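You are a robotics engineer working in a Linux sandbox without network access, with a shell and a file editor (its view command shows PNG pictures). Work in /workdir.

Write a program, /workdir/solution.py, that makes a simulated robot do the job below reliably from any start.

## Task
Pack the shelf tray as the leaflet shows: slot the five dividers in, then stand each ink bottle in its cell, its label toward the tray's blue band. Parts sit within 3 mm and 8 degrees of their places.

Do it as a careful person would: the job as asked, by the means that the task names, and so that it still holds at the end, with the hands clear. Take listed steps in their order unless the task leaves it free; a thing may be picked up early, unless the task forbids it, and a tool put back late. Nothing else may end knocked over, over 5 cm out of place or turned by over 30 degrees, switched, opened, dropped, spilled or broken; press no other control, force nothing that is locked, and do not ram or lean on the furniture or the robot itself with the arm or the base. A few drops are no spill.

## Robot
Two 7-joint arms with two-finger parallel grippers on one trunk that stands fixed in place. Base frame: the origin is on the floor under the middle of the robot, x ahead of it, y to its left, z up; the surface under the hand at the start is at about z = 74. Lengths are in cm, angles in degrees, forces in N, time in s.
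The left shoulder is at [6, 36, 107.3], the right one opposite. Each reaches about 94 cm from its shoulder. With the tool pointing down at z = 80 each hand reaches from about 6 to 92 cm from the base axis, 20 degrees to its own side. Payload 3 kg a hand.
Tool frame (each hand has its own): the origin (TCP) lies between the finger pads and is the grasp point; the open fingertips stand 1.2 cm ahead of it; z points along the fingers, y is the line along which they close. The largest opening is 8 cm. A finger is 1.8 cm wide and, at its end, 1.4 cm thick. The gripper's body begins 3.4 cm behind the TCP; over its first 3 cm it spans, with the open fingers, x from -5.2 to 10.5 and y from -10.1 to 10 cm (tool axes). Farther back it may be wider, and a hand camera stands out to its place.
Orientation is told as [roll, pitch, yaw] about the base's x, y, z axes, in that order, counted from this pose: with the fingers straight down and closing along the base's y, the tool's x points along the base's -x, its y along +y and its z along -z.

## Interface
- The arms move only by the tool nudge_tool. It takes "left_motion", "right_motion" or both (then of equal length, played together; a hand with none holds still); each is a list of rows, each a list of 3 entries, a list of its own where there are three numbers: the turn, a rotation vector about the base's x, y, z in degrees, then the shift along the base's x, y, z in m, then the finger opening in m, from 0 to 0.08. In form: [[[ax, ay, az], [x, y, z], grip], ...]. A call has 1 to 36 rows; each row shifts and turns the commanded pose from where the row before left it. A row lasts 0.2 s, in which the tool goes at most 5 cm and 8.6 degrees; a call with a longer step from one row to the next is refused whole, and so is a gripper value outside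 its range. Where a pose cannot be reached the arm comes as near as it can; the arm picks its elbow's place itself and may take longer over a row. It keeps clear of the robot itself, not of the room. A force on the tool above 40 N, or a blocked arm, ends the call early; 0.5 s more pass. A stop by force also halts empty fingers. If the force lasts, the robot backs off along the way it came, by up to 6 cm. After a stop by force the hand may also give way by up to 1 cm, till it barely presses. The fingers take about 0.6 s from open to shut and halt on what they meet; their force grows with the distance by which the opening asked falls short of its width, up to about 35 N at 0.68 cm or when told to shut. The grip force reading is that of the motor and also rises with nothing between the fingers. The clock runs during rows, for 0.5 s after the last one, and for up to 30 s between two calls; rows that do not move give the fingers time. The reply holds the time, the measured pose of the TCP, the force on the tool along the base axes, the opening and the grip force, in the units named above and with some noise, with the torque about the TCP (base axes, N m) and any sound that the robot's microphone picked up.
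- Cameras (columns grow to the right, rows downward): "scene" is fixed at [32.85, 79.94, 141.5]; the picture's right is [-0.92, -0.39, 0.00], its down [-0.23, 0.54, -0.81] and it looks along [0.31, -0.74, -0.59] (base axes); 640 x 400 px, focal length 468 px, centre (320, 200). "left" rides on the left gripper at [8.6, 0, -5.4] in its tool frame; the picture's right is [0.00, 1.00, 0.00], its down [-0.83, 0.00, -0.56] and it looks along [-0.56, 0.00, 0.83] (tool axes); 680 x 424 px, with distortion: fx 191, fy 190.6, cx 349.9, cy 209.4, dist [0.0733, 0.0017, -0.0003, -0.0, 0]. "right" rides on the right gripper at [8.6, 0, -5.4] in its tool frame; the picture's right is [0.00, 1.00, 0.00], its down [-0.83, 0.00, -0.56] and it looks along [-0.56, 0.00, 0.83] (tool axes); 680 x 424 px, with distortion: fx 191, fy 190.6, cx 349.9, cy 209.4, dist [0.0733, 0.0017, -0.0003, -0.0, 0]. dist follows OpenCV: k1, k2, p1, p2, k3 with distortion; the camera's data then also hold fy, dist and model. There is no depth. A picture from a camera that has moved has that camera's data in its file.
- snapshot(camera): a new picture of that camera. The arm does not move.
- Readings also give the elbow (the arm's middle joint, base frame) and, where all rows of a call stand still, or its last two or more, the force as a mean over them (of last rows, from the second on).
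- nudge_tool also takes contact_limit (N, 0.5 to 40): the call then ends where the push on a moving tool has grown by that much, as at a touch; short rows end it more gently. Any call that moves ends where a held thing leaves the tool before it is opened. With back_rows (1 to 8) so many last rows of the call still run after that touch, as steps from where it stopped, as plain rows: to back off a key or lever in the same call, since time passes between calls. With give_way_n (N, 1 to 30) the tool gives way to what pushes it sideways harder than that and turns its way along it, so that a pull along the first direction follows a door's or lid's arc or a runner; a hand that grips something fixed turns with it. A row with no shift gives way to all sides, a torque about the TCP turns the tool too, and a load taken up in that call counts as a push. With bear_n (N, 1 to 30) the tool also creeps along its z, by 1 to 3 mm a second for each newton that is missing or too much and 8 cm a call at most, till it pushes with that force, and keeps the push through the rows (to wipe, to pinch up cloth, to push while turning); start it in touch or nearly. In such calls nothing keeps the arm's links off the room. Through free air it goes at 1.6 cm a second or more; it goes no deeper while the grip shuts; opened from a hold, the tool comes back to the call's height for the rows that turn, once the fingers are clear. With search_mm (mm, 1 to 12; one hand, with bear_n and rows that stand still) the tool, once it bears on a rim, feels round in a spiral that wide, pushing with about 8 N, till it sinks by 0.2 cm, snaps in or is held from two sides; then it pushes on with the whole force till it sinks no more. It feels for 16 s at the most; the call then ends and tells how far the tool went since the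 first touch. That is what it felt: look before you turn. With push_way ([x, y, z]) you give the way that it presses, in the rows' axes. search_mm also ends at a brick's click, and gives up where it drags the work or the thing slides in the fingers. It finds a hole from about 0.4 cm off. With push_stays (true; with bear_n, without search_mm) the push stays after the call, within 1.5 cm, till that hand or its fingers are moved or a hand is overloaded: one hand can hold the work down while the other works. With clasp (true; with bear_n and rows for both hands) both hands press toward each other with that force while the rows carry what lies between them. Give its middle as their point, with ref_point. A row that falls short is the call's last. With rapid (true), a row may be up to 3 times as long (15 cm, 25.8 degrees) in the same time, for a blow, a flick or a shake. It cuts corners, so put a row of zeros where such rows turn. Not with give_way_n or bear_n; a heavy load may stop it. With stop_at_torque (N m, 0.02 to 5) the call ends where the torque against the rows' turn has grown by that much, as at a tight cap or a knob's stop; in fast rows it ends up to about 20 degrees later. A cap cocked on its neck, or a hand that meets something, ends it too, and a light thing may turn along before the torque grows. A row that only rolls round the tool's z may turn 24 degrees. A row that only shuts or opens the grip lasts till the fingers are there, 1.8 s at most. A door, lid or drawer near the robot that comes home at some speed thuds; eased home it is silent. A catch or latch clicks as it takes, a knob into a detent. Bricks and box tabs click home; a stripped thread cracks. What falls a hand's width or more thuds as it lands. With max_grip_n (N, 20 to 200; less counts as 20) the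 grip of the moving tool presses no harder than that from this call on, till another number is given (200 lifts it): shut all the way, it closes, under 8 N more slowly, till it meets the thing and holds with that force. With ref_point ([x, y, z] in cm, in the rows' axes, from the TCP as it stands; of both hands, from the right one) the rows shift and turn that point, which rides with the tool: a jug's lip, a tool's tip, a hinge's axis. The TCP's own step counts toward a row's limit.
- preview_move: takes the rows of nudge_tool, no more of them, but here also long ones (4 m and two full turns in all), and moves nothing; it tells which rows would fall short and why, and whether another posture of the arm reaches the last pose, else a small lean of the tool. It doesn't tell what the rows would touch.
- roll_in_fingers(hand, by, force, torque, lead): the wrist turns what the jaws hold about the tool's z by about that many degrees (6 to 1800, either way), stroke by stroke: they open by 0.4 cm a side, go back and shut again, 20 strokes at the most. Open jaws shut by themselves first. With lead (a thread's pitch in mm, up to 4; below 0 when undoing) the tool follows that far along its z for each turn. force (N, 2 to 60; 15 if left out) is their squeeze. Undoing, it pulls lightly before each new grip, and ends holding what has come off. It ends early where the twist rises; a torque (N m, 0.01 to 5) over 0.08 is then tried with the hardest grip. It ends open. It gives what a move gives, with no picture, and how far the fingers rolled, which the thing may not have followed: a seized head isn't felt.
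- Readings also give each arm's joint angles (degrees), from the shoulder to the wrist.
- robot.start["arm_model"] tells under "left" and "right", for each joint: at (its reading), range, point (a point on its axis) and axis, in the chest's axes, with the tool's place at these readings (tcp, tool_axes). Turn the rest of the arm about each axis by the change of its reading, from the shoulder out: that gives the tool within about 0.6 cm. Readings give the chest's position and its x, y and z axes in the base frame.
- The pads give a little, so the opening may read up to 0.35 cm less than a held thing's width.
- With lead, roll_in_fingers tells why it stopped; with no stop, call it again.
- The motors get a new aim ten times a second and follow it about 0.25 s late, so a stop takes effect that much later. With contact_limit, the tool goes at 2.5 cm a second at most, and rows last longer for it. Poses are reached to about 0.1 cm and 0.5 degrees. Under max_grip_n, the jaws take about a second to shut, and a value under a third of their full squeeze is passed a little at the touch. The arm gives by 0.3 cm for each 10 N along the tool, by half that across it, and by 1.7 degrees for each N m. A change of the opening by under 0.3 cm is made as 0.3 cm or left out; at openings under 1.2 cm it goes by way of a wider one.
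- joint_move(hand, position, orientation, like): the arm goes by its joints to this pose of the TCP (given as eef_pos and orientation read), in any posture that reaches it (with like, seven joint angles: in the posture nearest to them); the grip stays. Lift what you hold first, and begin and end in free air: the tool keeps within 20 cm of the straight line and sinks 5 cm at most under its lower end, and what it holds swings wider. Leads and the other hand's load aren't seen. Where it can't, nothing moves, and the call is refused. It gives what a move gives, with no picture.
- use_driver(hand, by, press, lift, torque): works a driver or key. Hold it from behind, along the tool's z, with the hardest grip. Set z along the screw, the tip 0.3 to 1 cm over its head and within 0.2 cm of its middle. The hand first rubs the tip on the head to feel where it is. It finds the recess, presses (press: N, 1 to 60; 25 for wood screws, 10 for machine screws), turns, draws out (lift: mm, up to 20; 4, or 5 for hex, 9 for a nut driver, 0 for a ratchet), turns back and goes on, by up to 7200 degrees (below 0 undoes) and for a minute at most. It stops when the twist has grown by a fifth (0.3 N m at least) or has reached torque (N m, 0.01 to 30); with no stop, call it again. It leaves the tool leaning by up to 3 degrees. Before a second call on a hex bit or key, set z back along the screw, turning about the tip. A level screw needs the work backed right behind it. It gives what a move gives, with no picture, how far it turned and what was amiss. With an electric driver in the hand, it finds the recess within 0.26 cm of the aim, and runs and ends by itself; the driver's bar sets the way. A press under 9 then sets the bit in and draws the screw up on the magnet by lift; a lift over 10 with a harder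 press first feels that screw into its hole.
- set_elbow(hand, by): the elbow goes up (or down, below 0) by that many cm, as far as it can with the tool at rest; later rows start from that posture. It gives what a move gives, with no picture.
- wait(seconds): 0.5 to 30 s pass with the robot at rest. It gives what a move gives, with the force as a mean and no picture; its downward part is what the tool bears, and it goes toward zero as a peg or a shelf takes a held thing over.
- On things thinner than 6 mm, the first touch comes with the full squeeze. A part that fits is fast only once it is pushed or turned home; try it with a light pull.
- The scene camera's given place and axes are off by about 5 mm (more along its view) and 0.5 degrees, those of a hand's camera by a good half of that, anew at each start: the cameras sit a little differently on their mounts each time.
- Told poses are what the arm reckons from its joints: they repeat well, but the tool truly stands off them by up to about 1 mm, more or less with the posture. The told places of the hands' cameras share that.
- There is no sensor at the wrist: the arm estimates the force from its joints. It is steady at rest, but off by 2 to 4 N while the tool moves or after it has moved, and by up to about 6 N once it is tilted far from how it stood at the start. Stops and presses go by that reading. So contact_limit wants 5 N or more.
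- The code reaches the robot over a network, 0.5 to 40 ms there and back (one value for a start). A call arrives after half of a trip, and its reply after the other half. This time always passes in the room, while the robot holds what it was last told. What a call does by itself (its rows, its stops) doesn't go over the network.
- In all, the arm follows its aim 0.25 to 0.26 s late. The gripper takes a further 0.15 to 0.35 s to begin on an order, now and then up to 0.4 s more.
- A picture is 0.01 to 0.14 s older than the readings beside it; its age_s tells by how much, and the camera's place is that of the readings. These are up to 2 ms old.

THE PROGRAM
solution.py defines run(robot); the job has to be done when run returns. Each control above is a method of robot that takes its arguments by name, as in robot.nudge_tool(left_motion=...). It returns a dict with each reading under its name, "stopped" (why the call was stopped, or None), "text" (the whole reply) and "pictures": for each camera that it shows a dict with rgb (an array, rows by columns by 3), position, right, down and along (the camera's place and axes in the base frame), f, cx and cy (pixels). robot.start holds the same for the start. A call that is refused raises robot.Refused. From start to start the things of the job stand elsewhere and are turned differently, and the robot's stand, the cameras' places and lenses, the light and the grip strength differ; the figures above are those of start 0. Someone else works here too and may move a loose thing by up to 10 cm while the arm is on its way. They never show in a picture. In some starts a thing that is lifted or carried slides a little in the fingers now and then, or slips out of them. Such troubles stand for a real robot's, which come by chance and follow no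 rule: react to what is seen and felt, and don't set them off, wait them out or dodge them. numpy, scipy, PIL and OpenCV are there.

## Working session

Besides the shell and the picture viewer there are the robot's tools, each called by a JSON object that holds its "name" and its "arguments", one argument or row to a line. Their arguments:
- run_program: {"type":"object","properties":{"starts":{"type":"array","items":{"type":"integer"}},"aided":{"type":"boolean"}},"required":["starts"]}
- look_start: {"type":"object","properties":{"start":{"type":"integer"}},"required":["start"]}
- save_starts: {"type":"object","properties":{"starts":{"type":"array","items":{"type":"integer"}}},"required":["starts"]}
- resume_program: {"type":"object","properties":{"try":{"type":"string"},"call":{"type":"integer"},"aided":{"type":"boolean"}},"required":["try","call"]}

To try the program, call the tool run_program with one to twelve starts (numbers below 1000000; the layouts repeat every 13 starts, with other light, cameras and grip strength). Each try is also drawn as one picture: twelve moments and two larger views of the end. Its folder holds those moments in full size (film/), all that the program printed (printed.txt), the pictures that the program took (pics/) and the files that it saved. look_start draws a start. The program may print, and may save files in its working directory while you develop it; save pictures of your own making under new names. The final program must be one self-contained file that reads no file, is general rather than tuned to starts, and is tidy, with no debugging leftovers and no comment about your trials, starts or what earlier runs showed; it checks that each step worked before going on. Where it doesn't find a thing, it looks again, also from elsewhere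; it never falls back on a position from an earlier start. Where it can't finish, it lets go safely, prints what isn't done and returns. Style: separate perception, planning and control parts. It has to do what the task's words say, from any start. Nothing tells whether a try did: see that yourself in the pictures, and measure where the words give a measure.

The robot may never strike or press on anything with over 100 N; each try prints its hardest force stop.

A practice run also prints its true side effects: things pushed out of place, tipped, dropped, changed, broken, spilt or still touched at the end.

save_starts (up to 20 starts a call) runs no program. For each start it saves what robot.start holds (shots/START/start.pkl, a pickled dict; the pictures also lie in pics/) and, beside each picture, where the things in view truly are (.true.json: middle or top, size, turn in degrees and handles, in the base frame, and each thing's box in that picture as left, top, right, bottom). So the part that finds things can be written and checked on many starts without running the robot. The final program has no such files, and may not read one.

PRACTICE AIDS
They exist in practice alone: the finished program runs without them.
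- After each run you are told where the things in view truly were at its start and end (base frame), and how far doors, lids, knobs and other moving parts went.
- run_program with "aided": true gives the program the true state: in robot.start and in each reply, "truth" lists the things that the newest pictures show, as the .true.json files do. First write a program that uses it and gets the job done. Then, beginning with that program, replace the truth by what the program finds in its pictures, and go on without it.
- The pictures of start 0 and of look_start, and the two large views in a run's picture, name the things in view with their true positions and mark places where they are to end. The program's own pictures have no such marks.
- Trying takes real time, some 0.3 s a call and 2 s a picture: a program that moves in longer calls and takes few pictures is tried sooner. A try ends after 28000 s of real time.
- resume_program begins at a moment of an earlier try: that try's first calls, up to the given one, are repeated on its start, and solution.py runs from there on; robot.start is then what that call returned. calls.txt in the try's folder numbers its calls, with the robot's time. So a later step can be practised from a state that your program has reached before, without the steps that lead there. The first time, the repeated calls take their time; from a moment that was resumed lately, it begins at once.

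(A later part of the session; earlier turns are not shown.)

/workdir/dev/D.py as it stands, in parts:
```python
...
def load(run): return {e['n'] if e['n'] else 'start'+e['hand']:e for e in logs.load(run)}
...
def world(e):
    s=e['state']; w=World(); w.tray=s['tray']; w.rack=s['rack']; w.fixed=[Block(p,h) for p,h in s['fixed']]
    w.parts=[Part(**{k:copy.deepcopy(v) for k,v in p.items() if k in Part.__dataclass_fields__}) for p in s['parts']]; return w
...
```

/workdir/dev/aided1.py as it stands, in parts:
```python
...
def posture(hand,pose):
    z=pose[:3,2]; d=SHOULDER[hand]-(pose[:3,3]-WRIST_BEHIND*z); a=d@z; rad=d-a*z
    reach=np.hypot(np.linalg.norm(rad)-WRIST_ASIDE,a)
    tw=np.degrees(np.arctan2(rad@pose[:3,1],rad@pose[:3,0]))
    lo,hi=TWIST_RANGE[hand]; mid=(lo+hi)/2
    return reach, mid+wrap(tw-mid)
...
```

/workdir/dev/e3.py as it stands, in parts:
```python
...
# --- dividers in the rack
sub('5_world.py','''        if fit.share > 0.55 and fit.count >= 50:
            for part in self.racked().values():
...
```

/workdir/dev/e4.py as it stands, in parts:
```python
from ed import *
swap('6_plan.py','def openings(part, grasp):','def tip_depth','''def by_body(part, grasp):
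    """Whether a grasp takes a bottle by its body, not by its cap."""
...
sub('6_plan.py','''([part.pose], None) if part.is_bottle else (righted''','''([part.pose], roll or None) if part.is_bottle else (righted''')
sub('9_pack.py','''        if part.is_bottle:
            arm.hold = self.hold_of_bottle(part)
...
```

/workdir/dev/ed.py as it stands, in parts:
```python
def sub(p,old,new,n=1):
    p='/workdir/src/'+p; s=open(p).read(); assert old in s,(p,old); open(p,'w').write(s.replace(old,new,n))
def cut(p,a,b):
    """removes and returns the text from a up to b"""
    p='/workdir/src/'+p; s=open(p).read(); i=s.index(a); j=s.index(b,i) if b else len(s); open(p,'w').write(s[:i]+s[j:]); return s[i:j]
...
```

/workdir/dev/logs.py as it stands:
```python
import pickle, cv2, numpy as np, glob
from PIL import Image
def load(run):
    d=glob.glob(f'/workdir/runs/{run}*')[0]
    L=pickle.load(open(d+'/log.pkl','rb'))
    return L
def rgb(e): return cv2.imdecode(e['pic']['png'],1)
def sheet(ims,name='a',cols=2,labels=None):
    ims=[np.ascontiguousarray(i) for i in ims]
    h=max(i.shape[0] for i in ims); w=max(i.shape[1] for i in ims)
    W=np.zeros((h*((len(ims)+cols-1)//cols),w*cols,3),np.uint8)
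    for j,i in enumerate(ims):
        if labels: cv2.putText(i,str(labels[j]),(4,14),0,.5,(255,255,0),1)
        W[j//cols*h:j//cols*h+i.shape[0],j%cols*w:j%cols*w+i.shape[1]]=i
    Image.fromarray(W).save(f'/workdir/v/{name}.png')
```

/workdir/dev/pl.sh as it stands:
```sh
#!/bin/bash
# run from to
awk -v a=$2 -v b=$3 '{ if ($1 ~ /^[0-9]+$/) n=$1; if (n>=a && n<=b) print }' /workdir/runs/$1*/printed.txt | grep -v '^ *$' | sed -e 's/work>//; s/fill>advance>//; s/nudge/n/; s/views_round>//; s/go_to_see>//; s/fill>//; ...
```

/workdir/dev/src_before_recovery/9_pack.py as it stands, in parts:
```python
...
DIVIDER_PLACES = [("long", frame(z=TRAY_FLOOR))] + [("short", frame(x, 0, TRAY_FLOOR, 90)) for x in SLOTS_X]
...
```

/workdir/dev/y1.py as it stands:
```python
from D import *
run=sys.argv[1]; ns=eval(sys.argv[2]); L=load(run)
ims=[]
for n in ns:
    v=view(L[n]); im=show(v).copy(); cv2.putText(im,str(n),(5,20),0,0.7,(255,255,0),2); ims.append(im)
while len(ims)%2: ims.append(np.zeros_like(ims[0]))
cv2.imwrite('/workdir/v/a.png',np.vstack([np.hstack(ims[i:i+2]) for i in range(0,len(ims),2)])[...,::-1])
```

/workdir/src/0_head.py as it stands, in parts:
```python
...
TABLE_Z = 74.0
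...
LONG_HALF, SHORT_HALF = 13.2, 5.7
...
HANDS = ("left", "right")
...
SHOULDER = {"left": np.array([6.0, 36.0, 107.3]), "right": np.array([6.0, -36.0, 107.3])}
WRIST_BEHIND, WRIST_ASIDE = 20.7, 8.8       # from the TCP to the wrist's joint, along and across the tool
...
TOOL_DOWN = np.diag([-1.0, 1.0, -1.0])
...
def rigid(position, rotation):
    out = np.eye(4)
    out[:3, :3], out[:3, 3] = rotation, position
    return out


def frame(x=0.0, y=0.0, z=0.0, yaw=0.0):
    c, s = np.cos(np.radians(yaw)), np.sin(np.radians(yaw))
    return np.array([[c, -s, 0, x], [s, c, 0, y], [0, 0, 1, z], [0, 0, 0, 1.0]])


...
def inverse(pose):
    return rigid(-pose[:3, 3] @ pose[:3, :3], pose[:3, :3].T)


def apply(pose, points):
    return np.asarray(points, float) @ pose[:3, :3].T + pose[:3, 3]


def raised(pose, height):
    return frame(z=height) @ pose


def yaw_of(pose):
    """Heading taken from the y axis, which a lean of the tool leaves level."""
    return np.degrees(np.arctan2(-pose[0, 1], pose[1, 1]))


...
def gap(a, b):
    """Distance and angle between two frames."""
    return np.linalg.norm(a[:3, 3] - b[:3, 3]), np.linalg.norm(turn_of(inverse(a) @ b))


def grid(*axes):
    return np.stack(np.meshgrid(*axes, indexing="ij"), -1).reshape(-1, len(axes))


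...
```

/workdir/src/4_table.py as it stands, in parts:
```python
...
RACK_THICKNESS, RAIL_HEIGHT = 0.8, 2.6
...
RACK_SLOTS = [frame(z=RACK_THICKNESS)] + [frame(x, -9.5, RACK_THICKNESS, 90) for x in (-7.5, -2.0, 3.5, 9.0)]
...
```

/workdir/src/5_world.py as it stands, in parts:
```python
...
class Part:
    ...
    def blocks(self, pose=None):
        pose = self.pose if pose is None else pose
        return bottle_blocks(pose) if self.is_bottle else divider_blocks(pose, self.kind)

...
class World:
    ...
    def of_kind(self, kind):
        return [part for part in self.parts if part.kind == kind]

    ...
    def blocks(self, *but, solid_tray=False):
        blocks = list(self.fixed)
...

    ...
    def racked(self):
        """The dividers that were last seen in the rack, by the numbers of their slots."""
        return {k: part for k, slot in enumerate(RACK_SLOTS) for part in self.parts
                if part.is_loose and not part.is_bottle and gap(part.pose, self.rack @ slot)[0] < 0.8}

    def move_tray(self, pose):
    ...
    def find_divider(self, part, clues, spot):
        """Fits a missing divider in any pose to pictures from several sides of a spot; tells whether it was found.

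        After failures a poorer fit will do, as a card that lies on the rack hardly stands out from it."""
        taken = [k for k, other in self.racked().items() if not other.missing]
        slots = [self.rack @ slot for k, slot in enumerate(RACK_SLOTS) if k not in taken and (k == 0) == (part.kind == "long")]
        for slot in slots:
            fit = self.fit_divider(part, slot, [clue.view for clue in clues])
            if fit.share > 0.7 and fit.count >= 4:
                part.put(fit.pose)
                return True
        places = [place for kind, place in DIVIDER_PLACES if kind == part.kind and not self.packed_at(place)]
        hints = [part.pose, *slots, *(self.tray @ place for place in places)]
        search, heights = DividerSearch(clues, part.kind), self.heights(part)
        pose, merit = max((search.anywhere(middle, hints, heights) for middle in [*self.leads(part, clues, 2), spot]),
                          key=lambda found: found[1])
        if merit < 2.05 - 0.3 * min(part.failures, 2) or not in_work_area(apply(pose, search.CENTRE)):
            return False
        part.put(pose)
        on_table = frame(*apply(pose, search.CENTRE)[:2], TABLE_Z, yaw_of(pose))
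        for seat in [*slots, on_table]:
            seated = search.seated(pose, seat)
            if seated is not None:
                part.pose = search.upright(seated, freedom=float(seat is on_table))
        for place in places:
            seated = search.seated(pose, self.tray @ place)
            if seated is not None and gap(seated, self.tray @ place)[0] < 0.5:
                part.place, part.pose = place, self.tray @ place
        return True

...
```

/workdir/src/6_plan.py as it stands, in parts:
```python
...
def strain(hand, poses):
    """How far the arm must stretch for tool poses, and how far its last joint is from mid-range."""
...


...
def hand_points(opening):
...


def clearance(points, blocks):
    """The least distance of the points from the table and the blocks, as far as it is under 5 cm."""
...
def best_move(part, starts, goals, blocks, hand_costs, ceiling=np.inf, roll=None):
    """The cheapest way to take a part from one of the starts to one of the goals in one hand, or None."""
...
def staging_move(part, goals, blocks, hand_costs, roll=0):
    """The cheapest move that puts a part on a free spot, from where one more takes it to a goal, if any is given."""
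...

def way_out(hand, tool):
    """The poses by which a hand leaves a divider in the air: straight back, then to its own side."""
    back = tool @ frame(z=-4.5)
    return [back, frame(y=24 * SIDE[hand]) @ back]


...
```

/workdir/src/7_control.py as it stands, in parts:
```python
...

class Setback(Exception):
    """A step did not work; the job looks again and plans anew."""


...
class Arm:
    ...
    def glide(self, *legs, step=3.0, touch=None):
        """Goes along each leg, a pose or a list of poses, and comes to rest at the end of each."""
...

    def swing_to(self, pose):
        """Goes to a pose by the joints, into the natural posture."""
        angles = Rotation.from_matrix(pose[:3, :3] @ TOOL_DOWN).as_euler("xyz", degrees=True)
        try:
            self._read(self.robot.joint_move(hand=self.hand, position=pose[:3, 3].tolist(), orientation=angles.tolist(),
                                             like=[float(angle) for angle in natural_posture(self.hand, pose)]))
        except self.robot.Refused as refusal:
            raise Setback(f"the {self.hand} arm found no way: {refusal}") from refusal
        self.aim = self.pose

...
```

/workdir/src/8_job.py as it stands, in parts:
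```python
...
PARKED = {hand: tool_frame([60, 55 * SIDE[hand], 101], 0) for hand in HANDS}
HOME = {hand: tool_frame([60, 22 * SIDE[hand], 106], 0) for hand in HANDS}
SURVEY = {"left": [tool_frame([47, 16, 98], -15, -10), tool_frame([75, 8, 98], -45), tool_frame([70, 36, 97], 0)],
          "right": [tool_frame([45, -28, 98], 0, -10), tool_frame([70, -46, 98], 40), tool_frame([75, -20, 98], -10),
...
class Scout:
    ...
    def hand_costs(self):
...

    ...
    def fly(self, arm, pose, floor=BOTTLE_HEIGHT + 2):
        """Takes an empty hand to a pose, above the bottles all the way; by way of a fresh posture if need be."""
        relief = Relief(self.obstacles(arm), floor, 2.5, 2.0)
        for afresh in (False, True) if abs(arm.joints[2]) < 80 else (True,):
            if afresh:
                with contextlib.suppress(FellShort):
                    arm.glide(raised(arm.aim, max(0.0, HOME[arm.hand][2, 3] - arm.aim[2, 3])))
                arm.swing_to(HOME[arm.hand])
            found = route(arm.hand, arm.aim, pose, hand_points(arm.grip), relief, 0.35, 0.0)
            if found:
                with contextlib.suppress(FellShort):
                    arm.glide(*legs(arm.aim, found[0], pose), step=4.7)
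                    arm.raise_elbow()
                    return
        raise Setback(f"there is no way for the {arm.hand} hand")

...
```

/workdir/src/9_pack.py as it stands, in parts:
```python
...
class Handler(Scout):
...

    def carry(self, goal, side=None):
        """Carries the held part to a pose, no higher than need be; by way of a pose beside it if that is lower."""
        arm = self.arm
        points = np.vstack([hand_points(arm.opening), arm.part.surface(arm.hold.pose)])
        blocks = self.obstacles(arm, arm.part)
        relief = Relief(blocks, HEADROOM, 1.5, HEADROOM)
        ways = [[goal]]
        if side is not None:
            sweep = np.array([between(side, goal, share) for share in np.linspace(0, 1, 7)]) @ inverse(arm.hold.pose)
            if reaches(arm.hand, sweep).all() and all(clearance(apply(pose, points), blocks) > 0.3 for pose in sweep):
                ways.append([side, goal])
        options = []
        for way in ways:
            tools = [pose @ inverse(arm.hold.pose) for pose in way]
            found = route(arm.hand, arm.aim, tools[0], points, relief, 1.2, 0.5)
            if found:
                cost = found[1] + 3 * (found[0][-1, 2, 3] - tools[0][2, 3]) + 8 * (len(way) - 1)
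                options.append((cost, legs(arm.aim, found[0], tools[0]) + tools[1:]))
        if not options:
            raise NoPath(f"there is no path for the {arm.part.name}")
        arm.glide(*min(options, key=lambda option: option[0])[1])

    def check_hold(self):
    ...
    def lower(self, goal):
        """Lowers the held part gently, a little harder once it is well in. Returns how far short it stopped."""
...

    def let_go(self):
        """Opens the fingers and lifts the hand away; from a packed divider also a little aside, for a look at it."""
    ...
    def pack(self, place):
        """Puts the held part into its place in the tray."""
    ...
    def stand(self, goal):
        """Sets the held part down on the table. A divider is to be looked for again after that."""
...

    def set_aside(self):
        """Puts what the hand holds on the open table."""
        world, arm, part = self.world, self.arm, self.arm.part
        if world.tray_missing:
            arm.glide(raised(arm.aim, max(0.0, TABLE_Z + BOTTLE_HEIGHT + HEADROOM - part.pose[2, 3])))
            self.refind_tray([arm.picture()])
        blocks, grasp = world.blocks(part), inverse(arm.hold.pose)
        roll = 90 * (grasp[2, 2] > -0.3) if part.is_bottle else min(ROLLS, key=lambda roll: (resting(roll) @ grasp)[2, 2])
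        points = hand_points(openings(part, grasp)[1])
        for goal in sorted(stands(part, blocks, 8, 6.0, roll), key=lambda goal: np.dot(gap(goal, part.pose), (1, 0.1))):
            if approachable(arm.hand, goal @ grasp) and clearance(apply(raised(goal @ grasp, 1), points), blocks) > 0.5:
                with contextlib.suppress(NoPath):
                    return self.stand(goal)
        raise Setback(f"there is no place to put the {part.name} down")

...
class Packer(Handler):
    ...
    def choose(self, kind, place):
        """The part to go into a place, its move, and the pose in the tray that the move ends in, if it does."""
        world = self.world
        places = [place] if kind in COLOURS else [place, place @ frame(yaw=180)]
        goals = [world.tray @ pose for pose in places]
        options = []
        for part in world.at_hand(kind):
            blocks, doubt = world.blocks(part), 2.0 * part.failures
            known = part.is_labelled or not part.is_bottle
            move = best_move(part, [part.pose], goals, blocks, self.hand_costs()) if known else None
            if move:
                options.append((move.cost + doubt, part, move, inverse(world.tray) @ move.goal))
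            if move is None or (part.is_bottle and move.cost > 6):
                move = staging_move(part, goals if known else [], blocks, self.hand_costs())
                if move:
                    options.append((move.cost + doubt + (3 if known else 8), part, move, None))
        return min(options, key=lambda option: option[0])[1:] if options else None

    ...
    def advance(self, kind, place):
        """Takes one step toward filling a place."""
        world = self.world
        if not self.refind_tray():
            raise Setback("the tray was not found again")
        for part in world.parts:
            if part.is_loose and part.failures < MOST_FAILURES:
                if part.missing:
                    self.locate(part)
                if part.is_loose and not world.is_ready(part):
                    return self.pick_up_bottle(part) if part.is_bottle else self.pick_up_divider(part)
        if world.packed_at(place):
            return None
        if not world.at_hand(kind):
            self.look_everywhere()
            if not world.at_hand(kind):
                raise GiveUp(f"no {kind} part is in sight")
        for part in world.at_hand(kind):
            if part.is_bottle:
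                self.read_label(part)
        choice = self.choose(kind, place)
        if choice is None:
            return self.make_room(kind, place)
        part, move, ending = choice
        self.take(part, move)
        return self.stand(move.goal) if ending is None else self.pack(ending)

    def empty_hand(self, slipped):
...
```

View /workdir/v/a.png

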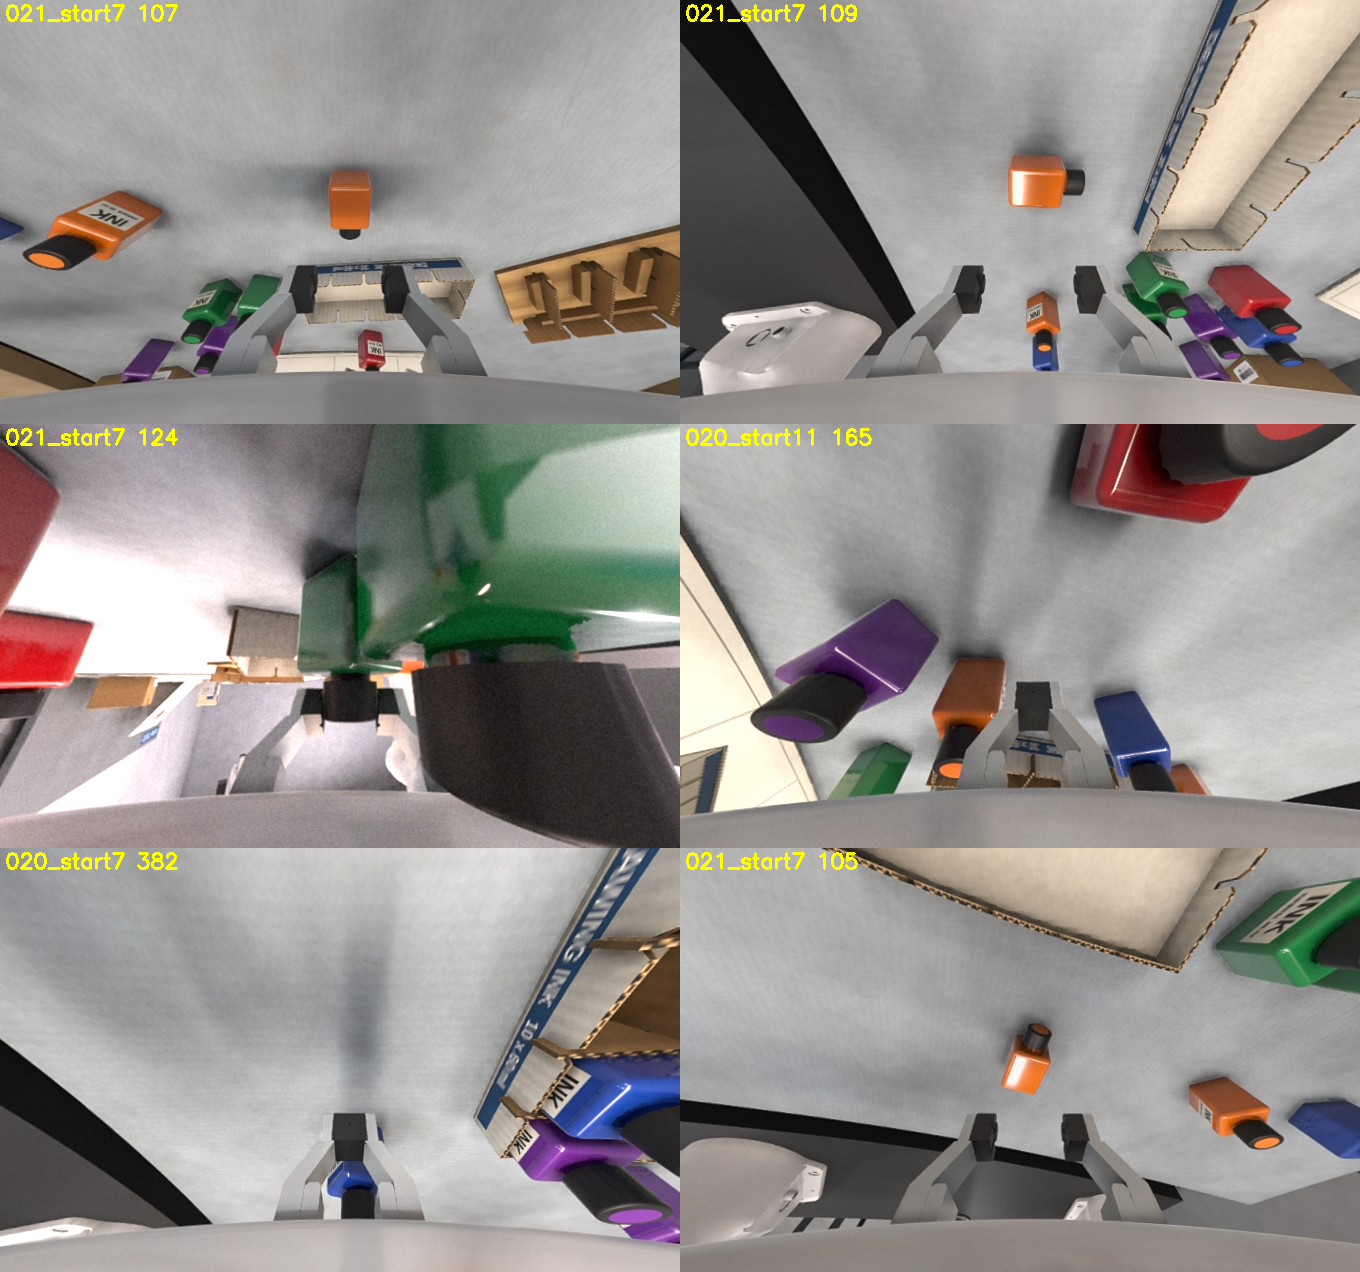

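```bash
cd /workdir/dev; cat > z9.py <<'E'
from D import *
import re
S=[]
for d in sorted(glob.glob('/workdir/runs/0[12]*/log.pkl')):
    run=d.split('/')[-2]
    if int(run[:3])<14: continue
    for e in pickle.load(open(d,'rb')):
        if 'rep' not in e: continue
        for h in HANDS:
            if h+'_motion' in e['args']:
                r=e['rep']; R=Rotation.from_euler('xyz',r[h+'_orientation'],degrees=True).as_matrix()@TOOL_DOWN
                S.append((run,e['n'],h,rigid(r[h+'_eef_pos'],R),r[h+'_joint angles'],'out of reach' in r['text'],e['tag']))
pickle.dump(S,open('/tmp/S.pkl','wb')); print(len(S))
E
python z9.py; cat > z8.py <<'E'
from D import *
S=pickle.load(open('/tmp/S.pkl','rb'))
def bend(hand,poses):
    way = SHOULDER[hand] - poses[..., :3, 3] + WRIST_BEHIND * poses[..., :3, 2]
    reach=strain(hand,poses)[0]
    flat=np.linalg.norm(way[...,:2],axis=-1)
    out=-(way[...,:2]*poses[...,:2,2]).sum(-1)/flat
    tool=np.degrees(np.arctan2(-poses[...,2,2],out))
    return tool,np.degrees(np.arctan2(way[...,2],flat)),reach,np.linalg.norm(way,axis=-1)
X=np.array([bend(s[2],s[3]) for s in S]); J=np.array([s[4] for s in S]); O=np.array([s[5] for s in S])
m=(np.abs(J[:,4])<30)&(J[:,5]<15)&(np.abs(J[:,2])<45)
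print(m.sum())
A=np.c_[X[:,0],X[:,1],X[:,2],X[:,2]**2,np.ones(len(X))]
c=np.linalg.lstsq(A[m],J[m,5],rcond=None)[0]; print(c,np.std(A[m]@c-J[m,5]))
p=A@c
for i in np.argsort(J[:,5])[:25]: print(S[i][0],S[i][1],S[i][2],J[i].round(),X[i].round(),p[i].round(),O[i],S[i][6][-30:])
print('lowest predicted')
for i in np.argsort(p)[:15]: print(S[i][0],S[i][1],S[i][2],J[i].round(),X[i].round(),p[i].round(),O[i],S[i][6][-30:])
print('short')
for i in np.flatnonzero(O): print(S[i][0],S[i][1],S[i][2],J[i].round(),X[i].round(),p[i].round(),S[i][6][-40:])
E
python z8.py
```

```text
9739
241
[  1.18  -1.21  -0.38   0.01 -85.63] 0.9180639466383067
022_start127 80 left [ -10.   32.   39.  147.    2.  -33. -140.] [48.  9. 36. 41.] -34.0 True pty_hand>set_aside>stand>carry
017_start114 83 left [ -38.   52.   48.   99. -162.  -33.  -16.] [72.  4. 42. 50.] 4.0 True locate>search_round>use>fly
017_start114 73 left [ -36.   54.   47.   97. -164.  -33.  -15.] [72.  5. 42. 51.] 4.0 True pick_up_divider>hand_over
022_start127 82 left [  -7.   32.   36.  147.   -1.  -33. -136.] [49.  9. 36. 41.] -33.0 False empty_hand>let_go
022_start127 77 left [  -0.   37.   33.  137.    0.  -33. -137.] [44.  9. 41. 46.] -34.0 True _divider>set_aside>stand>carry
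022_start127 79 left [ -10.   33.   39.  146.    2.  -33. -140.] [48.  9. 37. 42.] -34.0 True pty_hand>set_aside>stand>carry
021_start1 89 right [-57.  27.  18. 153. -47. -33.  -7.] [58. 12. 30. 37.] -29.0 False take
017_start114 84 left [ -39.   50.   49.  101. -161.  -33.  -16.] [71.  3. 41. 49.] 5.0 True locate>search_round>use>fly
022_start127 81 left [  -7.   32.   36.  147.   -1.  -33. -136.] [49.  9. 36. 41.] -33.0 True empty_hand
021_start1 91 right [-64.  33.  26. 153. -36. -33. -21.] [58. 15. 31. 37.] -33.0 False take
021_start1 90 right [-64.  33.  26. 153. -36. -33. -21.] [58. 15. 31. 37.] -33.0 False take
022_start127 78 left [  -9.   33.   38.  146.    3.  -32. -140.] [48.  9. 37. 42.] -33.0 True pty_hand>set_aside>stand>carry
021_start1 47 left [ -9.  41.  39. 154.   9. -31. -51.] [63. 20. 33. 38.] -32.0 False stand>let_go
021_start1 46 left [ -9.  41.  39. 154.   9. -31. -51.] [63. 20. 32. 38.] -31.0 False stand>lower
019_start3 189 right [110.  95. -70. 137.  -6. -31. -74.] [26. 21. 41. 46.] -71.0 False p_bottle>move_away>stand>carry
019_start3 194 right [109.  81. -73. 142.  -3. -30. -91.] [27. 14. 39. 44.] -62.0 False _bottle>move_away>stand>let_go
019_start3 191 right [109.  93. -69. 138.  -4. -30. -78.] [27. 21. 41. 46.] -70.0 False bottle>move_away>stand>line_up
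021_start1 43 left [-12.  38.  42. 155.   9. -30. -50.] [63. 18. 32. 37.] -30.0 False stand>carry
019_start3 192 right [108.  92. -65. 136.   5. -29. -86.] [27. 23. 42. 47.] -71.0 False p_bottle>move_away>stand>lower
019_start3 193 right [108.  92. -65. 136.   5. -29. -86.] [27. 23. 42. 47.] -71.0 False _bottle>move_away>stand>let_go
021_start1 45 left [-11.  37.  42. 155.  10. -29. -50.] [64. 17. 32. 38.] -28.0 False stand>line_up
017_start114 67 left [  -3.   56.   29.   84. -140.  -29.  -19.] [58.  8. 49. 56.] -9.0 False ick_up_divider>hand_over>carry
017_start114 72 left [  -3.   56.   29.   85. -140.  -28.  -19.] [58.  8. 49. 56.] -9.0 False pick_up_divider>hand_over
015_start3 93 left [-37.  77.  68. 138.  12. -28. -50.] [40. 17. 41. 46.] -50.0 False pick_up_divider>hand_over
015_start3 88 left [-37.  77.  68. 138.  12. -28. -50.] [40. 17. 41. 46.] -50.0 False ick_up_divider>hand_over>carry
lowest predicted
019_start3 193 right [108.  92. -65. 136.   5. -29. -86.] [27. 23. 42. 47.] -71.0 False _bottle>move_away>stand>let_go
019_start3 192 right [108.  92. -65. 136.   5. -29. -86.] [27. 23. 42. 47.] -71.0 False p_bottle>move_away>stand>lower
019_start3 189 right [110.  95. -70. 137.  -6. -31. -74.] [26. 21. 41. 46.] -71.0 False p_bottle>move_away>stand>carry
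019_start3 191 right [109.  93. -69. 138.  -4. -30. -78.] [27. 21. 41. 46.] -70.0 False bottle>move_away>stand>line_up
019_start3 194 right [109.  81. -73. 142.  -3. -30. -91.] [27. 14. 39. 44.] -62.0 False _bottle>move_away>stand>let_go
015_start3 93 left [-37.  77.  68. 138.  12. -28. -50.] [40. 17. 41. 46.] -50.0 False pick_up_divider>hand_over
015_start3 88 left [-37.  77.  68. 138.  12. -28. -50.] [40. 17. 41. 46.] -50.0 False ick_up_divider>hand_over>carry
022_start127 440 right [ 75.  80. -64.  78. -80.   4. -24.] [25. 16. 62. 67.] -43.0 False p_bottle>move_away>stand>lower
022_start127 437 right [ 76.  79. -64.  80. -81.   4. -25.] [25. 15. 61. 66.] -42.0 False p_bottle>move_away>stand>carry
022_start127 441 right [ 74.  80. -63.  78. -80.   4. -26.] [26. 16. 62. 67.] -42.0 False _bottle>move_away>stand>let_go
022_start127 439 right [ 75.  78. -64.  80. -81.   3. -25.] [25. 15. 61. 66.] -42.0 False bottle>move_away>stand>line_up
022_start122 55 left [ -18.   46.   27.  105. -163.   18.  -37.] [40. 17. 50. 53.] -41.0 False take
022_start122 54 left [ -18.   46.   27.  105. -162.   18.  -37.] [40. 17. 50. 53.] -41.0 False take
015_start5 93 left [ -16.   46.   25.  105. -164.   18.  -34.] [40. 17. 50. 53.] -41.0 False take
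015_start5 92 left [ -16.   46.   25.  105. -164.   18.  -34.] [40. 17. 50. 53.] -41.0 False take
short
017_start114 73 left [ -36.   54.   47.   97. -164.  -33.  -15.] [72.  5. 42. 51.] 4.0 pick_up_divider>hand_over
017_start114 83 left [ -38.   52.   48.   99. -162.  -33.  -16.] [72.  4. 42. 50.] 4.0 locate>search_round>use>fly
017_start114 84 left [ -39.   50.   49.  101. -161.  -33.  -16.] [71.  3. 41. 49.] 5.0 locate>search_round>use>fly
022_start127 77 left [  -0.   37.   33.  137.    0.  -33. -137.] [44.  9. 41. 46.] -34.0 pick_up_divider>set_aside>stand>carry
022_start127 78 left [  -9.   33.   38.  146.    3.  -32. -140.] [48.  9. 37. 42.] -33.0 empty_hand>set_aside>stand>carry
022_start127 79 left [ -10.   33.   39.  146.    2.  -33. -140.] [48.  9. 37. 42.] -34.0 empty_hand>set_aside>stand>carry
022_start127 80 left [ -10.   32.   39.  147.    2.  -33. -140.] [48.  9. 36. 41.] -34.0 empty_hand>set_aside>stand>carry
022_start127 81 left [  -7.   32.   36.  147.   -1.  -33. -136.] [49.  9. 36. 41.] -33.0 empty_hand
```

```bash
cd /workdir/dev; ./pl.sh 022_start127 31 37; python y1.py 022_start127 "[32,34,39,43]"
```

```text
  31   59.1 n l survey>find_rack>fly n10 p[73.2,34.82,89.13] o[-0.1,-0.1,40.0] F[-0.3,-0.5,-0.5] g7.99 j[7,34,-7] 
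  32   59.1 snap l survey>find_rack>look
  33   64.7 n l survey>find_rack>fly n23 p[75.71,37.38,86.57] o[-0.1,0.1,-119.9] F[-0.3,0.9,-0.7] g7.99 j[-19,42,22] 
  34   64.7 snap l survey>find_rack>look
  35   75.4 n l survey>find_band>fly n13 p[65.27,3.67,87.64] o[0.2,-20.1,160.0] F[1.0,1.1,-0.9] g7.99 j[3,55,39] 
  36   76.6 set_e l survey>find_band>fly n0 p[65.27,3.63,87.65] o[0.3,-20.1,160.1] F[-1.1,-0.9,-1.7] g7.99 j[13,50,22] 
  37   76.6 snap l survey>find_band>look
```

View /workdir/v/a.png

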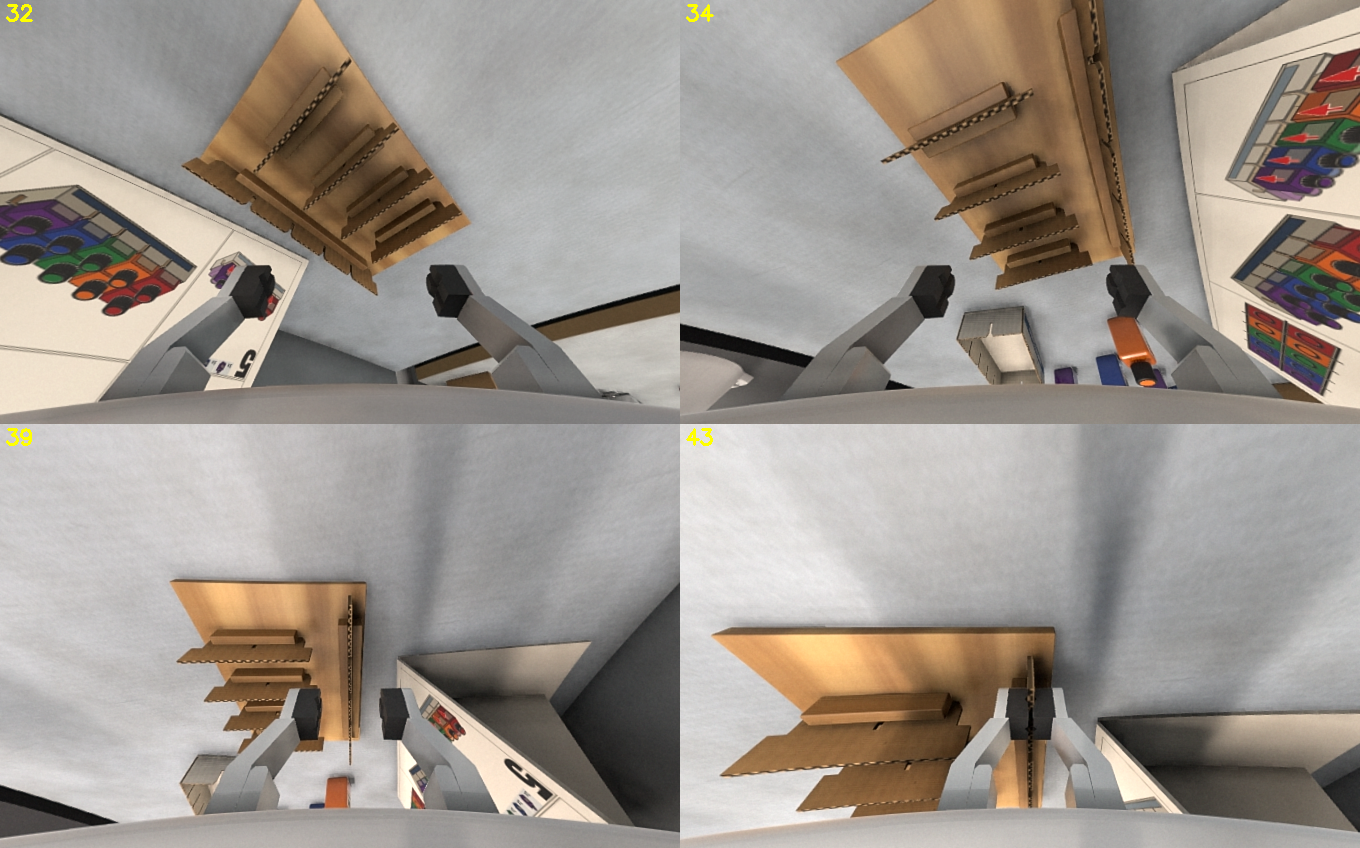

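```bash
cd /workdir/dev; cat > /tmp/e.py <<'E'
import sys; sys.path.insert(0,'/workdir/dev')
from ed import *
sub('6_plan.py', "def way_out(hand, tool):", '''def rack_slide(part, goals, blocks, hand_costs):
    """The cheapest slide of the long divider between its rails to where one more move takes it to a goal; or None."""
    moves = []
    for length in (4, -4, 6.5, -6.5, 9, -9):
        way = [part.pose @ frame(x=x) for x in np.linspace(0, length, 5)]
        move = best_move(part, way[:1], way[-1:], blocks, hand_costs, roll=0)
        onward = move and best_move(part, way[-1:], goals, blocks, hand_costs)
        if onward:
            points = np.vstack([apply(move.grasp, hand_points(2.0)), grid((-LONG_HALF, LONG_HALF), (0,), (2.8,))])
            move.cost += onward.cost + 0.1 * abs(length)
            moves += [move] * all(clearance(apply(pose, points), blocks) > 0.25 for pose in way)
    return min(moves, key=lambda move: move.cost, default=None)


def way_out(hand, tool):''')
sub('5_world.py', '''        return {k: part for k, slot in enumerate(RACK_SLOTS) for part in self.parts
                if part.is_loose and not part.is_bottle and gap(part.pose, self.rack @ slot)[0] < 0.8}
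''', '''        return {k: part for k, slot in enumerate(RACK_SLOTS) for part in self.of_kind("short" if k else "long")
                if part.is_loose and part.is_upright
                and (np.abs(apply(inverse(self.rack @ slot), part.pose[:3, 3])) < (0.8 if k else 9.6, 0.8, 0.3)).all()}
''')
sub('5_world.py', "        for slot in slots:\n", "        for slot in [part.pose] * (part in self.racked().values()) + slots:\n")
sub('9_pack.py', '''            if move is None or (part.is_bottle and move.cost > 6):
                move = staging_move(part, goals if known else [], blocks, self.hand_costs())
''', '''            if move is None or (part.is_bottle and move.cost > 6):
                move = (part is world.racked().get(0) and rack_slide(part, goals, blocks, self.hand_costs())
                        or staging_move(part, goals if known else [], blocks, self.hand_costs()))
''')
sub('9_pack.py', '''        return self.stand(move.goal) if ending is None else self.pack(ending)
''', '''        if ending is not None:
            return self.pack(ending)
        return self.stand(move.goal) if move.goal[2, 3] < TABLE_Z + RACK_THICKNESS / 2 else self.slide_in_rack(move)
''')
sub('9_pack.py', '''    def set_aside(self):''', '''    def slide_in_rack(self, move):
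        """Draws the held divider along between the rack's rails, and leaves it standing there."""
        arm, part = self.arm, self.arm.part
        shift = move.goal @ inverse(move.start)
        arm.glide(raised(arm.aim, 0.2), raised(shift @ arm.aim, 0.2), step=0.5, touch=8)
        arm.glide(raised(arm.aim, -0.15))
        part.pose = frame(*part.pose[:2, 3], TABLE_Z + RACK_THICKNESS, yaw_of(part.pose))
        self.let_go()

    def set_aside(self):''')
sub('9_pack.py', '''    def carry(self, goal, side=None):
        """Carries the held part to a pose, no higher than need be; by way of a pose beside it if that is lower."""
''', '''    def way_to(self, goal, side):
        """The legs that bring the held part to a pose, no higher than need be; by way of a pose beside it if lower."""
''')
sub('9_pack.py', '''        arm.glide(*min(options, key=lambda option: option[0])[1])
''', '''        return min(options, key=lambda option: option[0])[1]

    def carry(self, goal, side=None):
        """Carries the held part to a pose; from a fresh posture if the arm can't follow the path."""
        try:
            self.arm.glide(*self.way_to(goal, side))
        except FellShort:
            self.arm.unwind()
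            self.arm.glide(*self.way_to(goal, side))
''')
sub('8_job.py', '''                with contextlib.suppress(FellShort):
                    arm.glide(raised(arm.aim, max(0.0, HOME[arm.hand][2, 3] - arm.aim[2, 3])))
                arm.swing_to(HOME[arm.hand])
''', '''                arm.unwind()
''')
h=cut('8_job.py', "HOME = {", "SURVEY =")
sub('7_control.py', "class Setback(Exception):", h+"\n\nclass Setback(Exception):")
sub('7_control.py', '''    def swing_to(self, pose):
        """Goes to a pose by the joints, into the natural posture."""
''', '''    def unwind(self):
        """Rises and goes by the joints to the home pose, into the natural posture."""
        pose = HOME[self.hand]
        with contextlib.suppress(FellShort):
            self.glide(raised(self.aim, max(0.0, pose[2, 3] - self.aim[2, 3])))
''')
E
python /tmp/e.py; grep -n "swing_to" ../src/*; cat > z9.py <<'E'
from D import *
L=load('022_start127'); e=L[38]; w=world(e)
p=[p for p in w.parts if p.kind=='long'][0]; p.tried=[]
print(w.racked().keys())
goals=[w.tray@DIVIDER_PLACES[0][1]@frame(yaw=y) for y in (0,180)]
m=rack_slide(p,goals,w.blocks(p),{'left':0,'right':0.6})
print(m)
if m:
    print(clearance(apply(m.start@m.grasp,hand_points(3)),w.blocks(p)),strain('left',m.goal@m.grasp))
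    p.pose=m.goal; print(w.racked().keys()); m=best_move(p,[p.pose],goals,w.blocks(p),{'left':0,'right':0.6}); print(m,clearance(apply(m.start@m.grasp,hand_points(3)),w.blocks(p)))
E
python z9.py
```

```text
dict_keys([0, 1, 2, 3, 4])
Move(hand='left', grasp=array([[  0.98,  -0.  ,  -0.17, -11.3 ],
       [ -0.  ,  -1.  ,   0.  ,   0.  ],
       [ -0.17,   0.  ,  -0.98,   3.6 ],
       [  0.  ,   0.  ,   0.  ,   1.  ]]), start=array([[-0.13,  0.99,  0.  , 82.45],
       [-0.99, -0.13,  0.  , 35.85],
       [ 0.  ,  0.  ,  1.  , 74.8 ],
       [ 0.  ,  0.  ,  0.  ,  1.  ]]), goal=array([[-0.13,  0.99,  0.  , 82.96],
       [-0.99, -0.13,  0.  , 39.82],
       [ 0.  ,  0.  ,  1.  , 74.8 ],
       [ 0.  ,  0.  ,  0.  ,  1.  ]]), cost=np.float64(11.045160311827512))
0.4080837819014873 (np.float64(70.5668855136138), np.float64(120.51737488679197))
dict_keys([0, 1, 2, 3, 4])
Move(hand='left', grasp=array([[ 0.98, -0.  ,  0.17, -5.  ],
       [-0.  , -1.  , -0.  ,  0.  ],
       [ 0.17,  0.  , -0.98,  3.6 ],
       [ 0.  ,  0.  ,  0.  ,  1.  ]]), start=array([[-0.13,  0.99,  0.  , 82.96],
       [-0.99, -0.13,  0.  , 39.82],
       [ 0.  ,  0.  ,  1.  , 74.8 ],
       [ 0.  ,  0.  ,  0.  ,  1.  ]]), goal=array([[ 0.35, -0.94,  0.  , 54.07],
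       [ 0.94,  0.35,  0.  ,  7.74],
       [ 0.  ,  0.  ,  1.  , 74.4 ],
       [ 0.  ,  0.  ,  0.  ,  1.  ]]), cost=np.float64(4.08559562603049)) 0.38880190380066537
```

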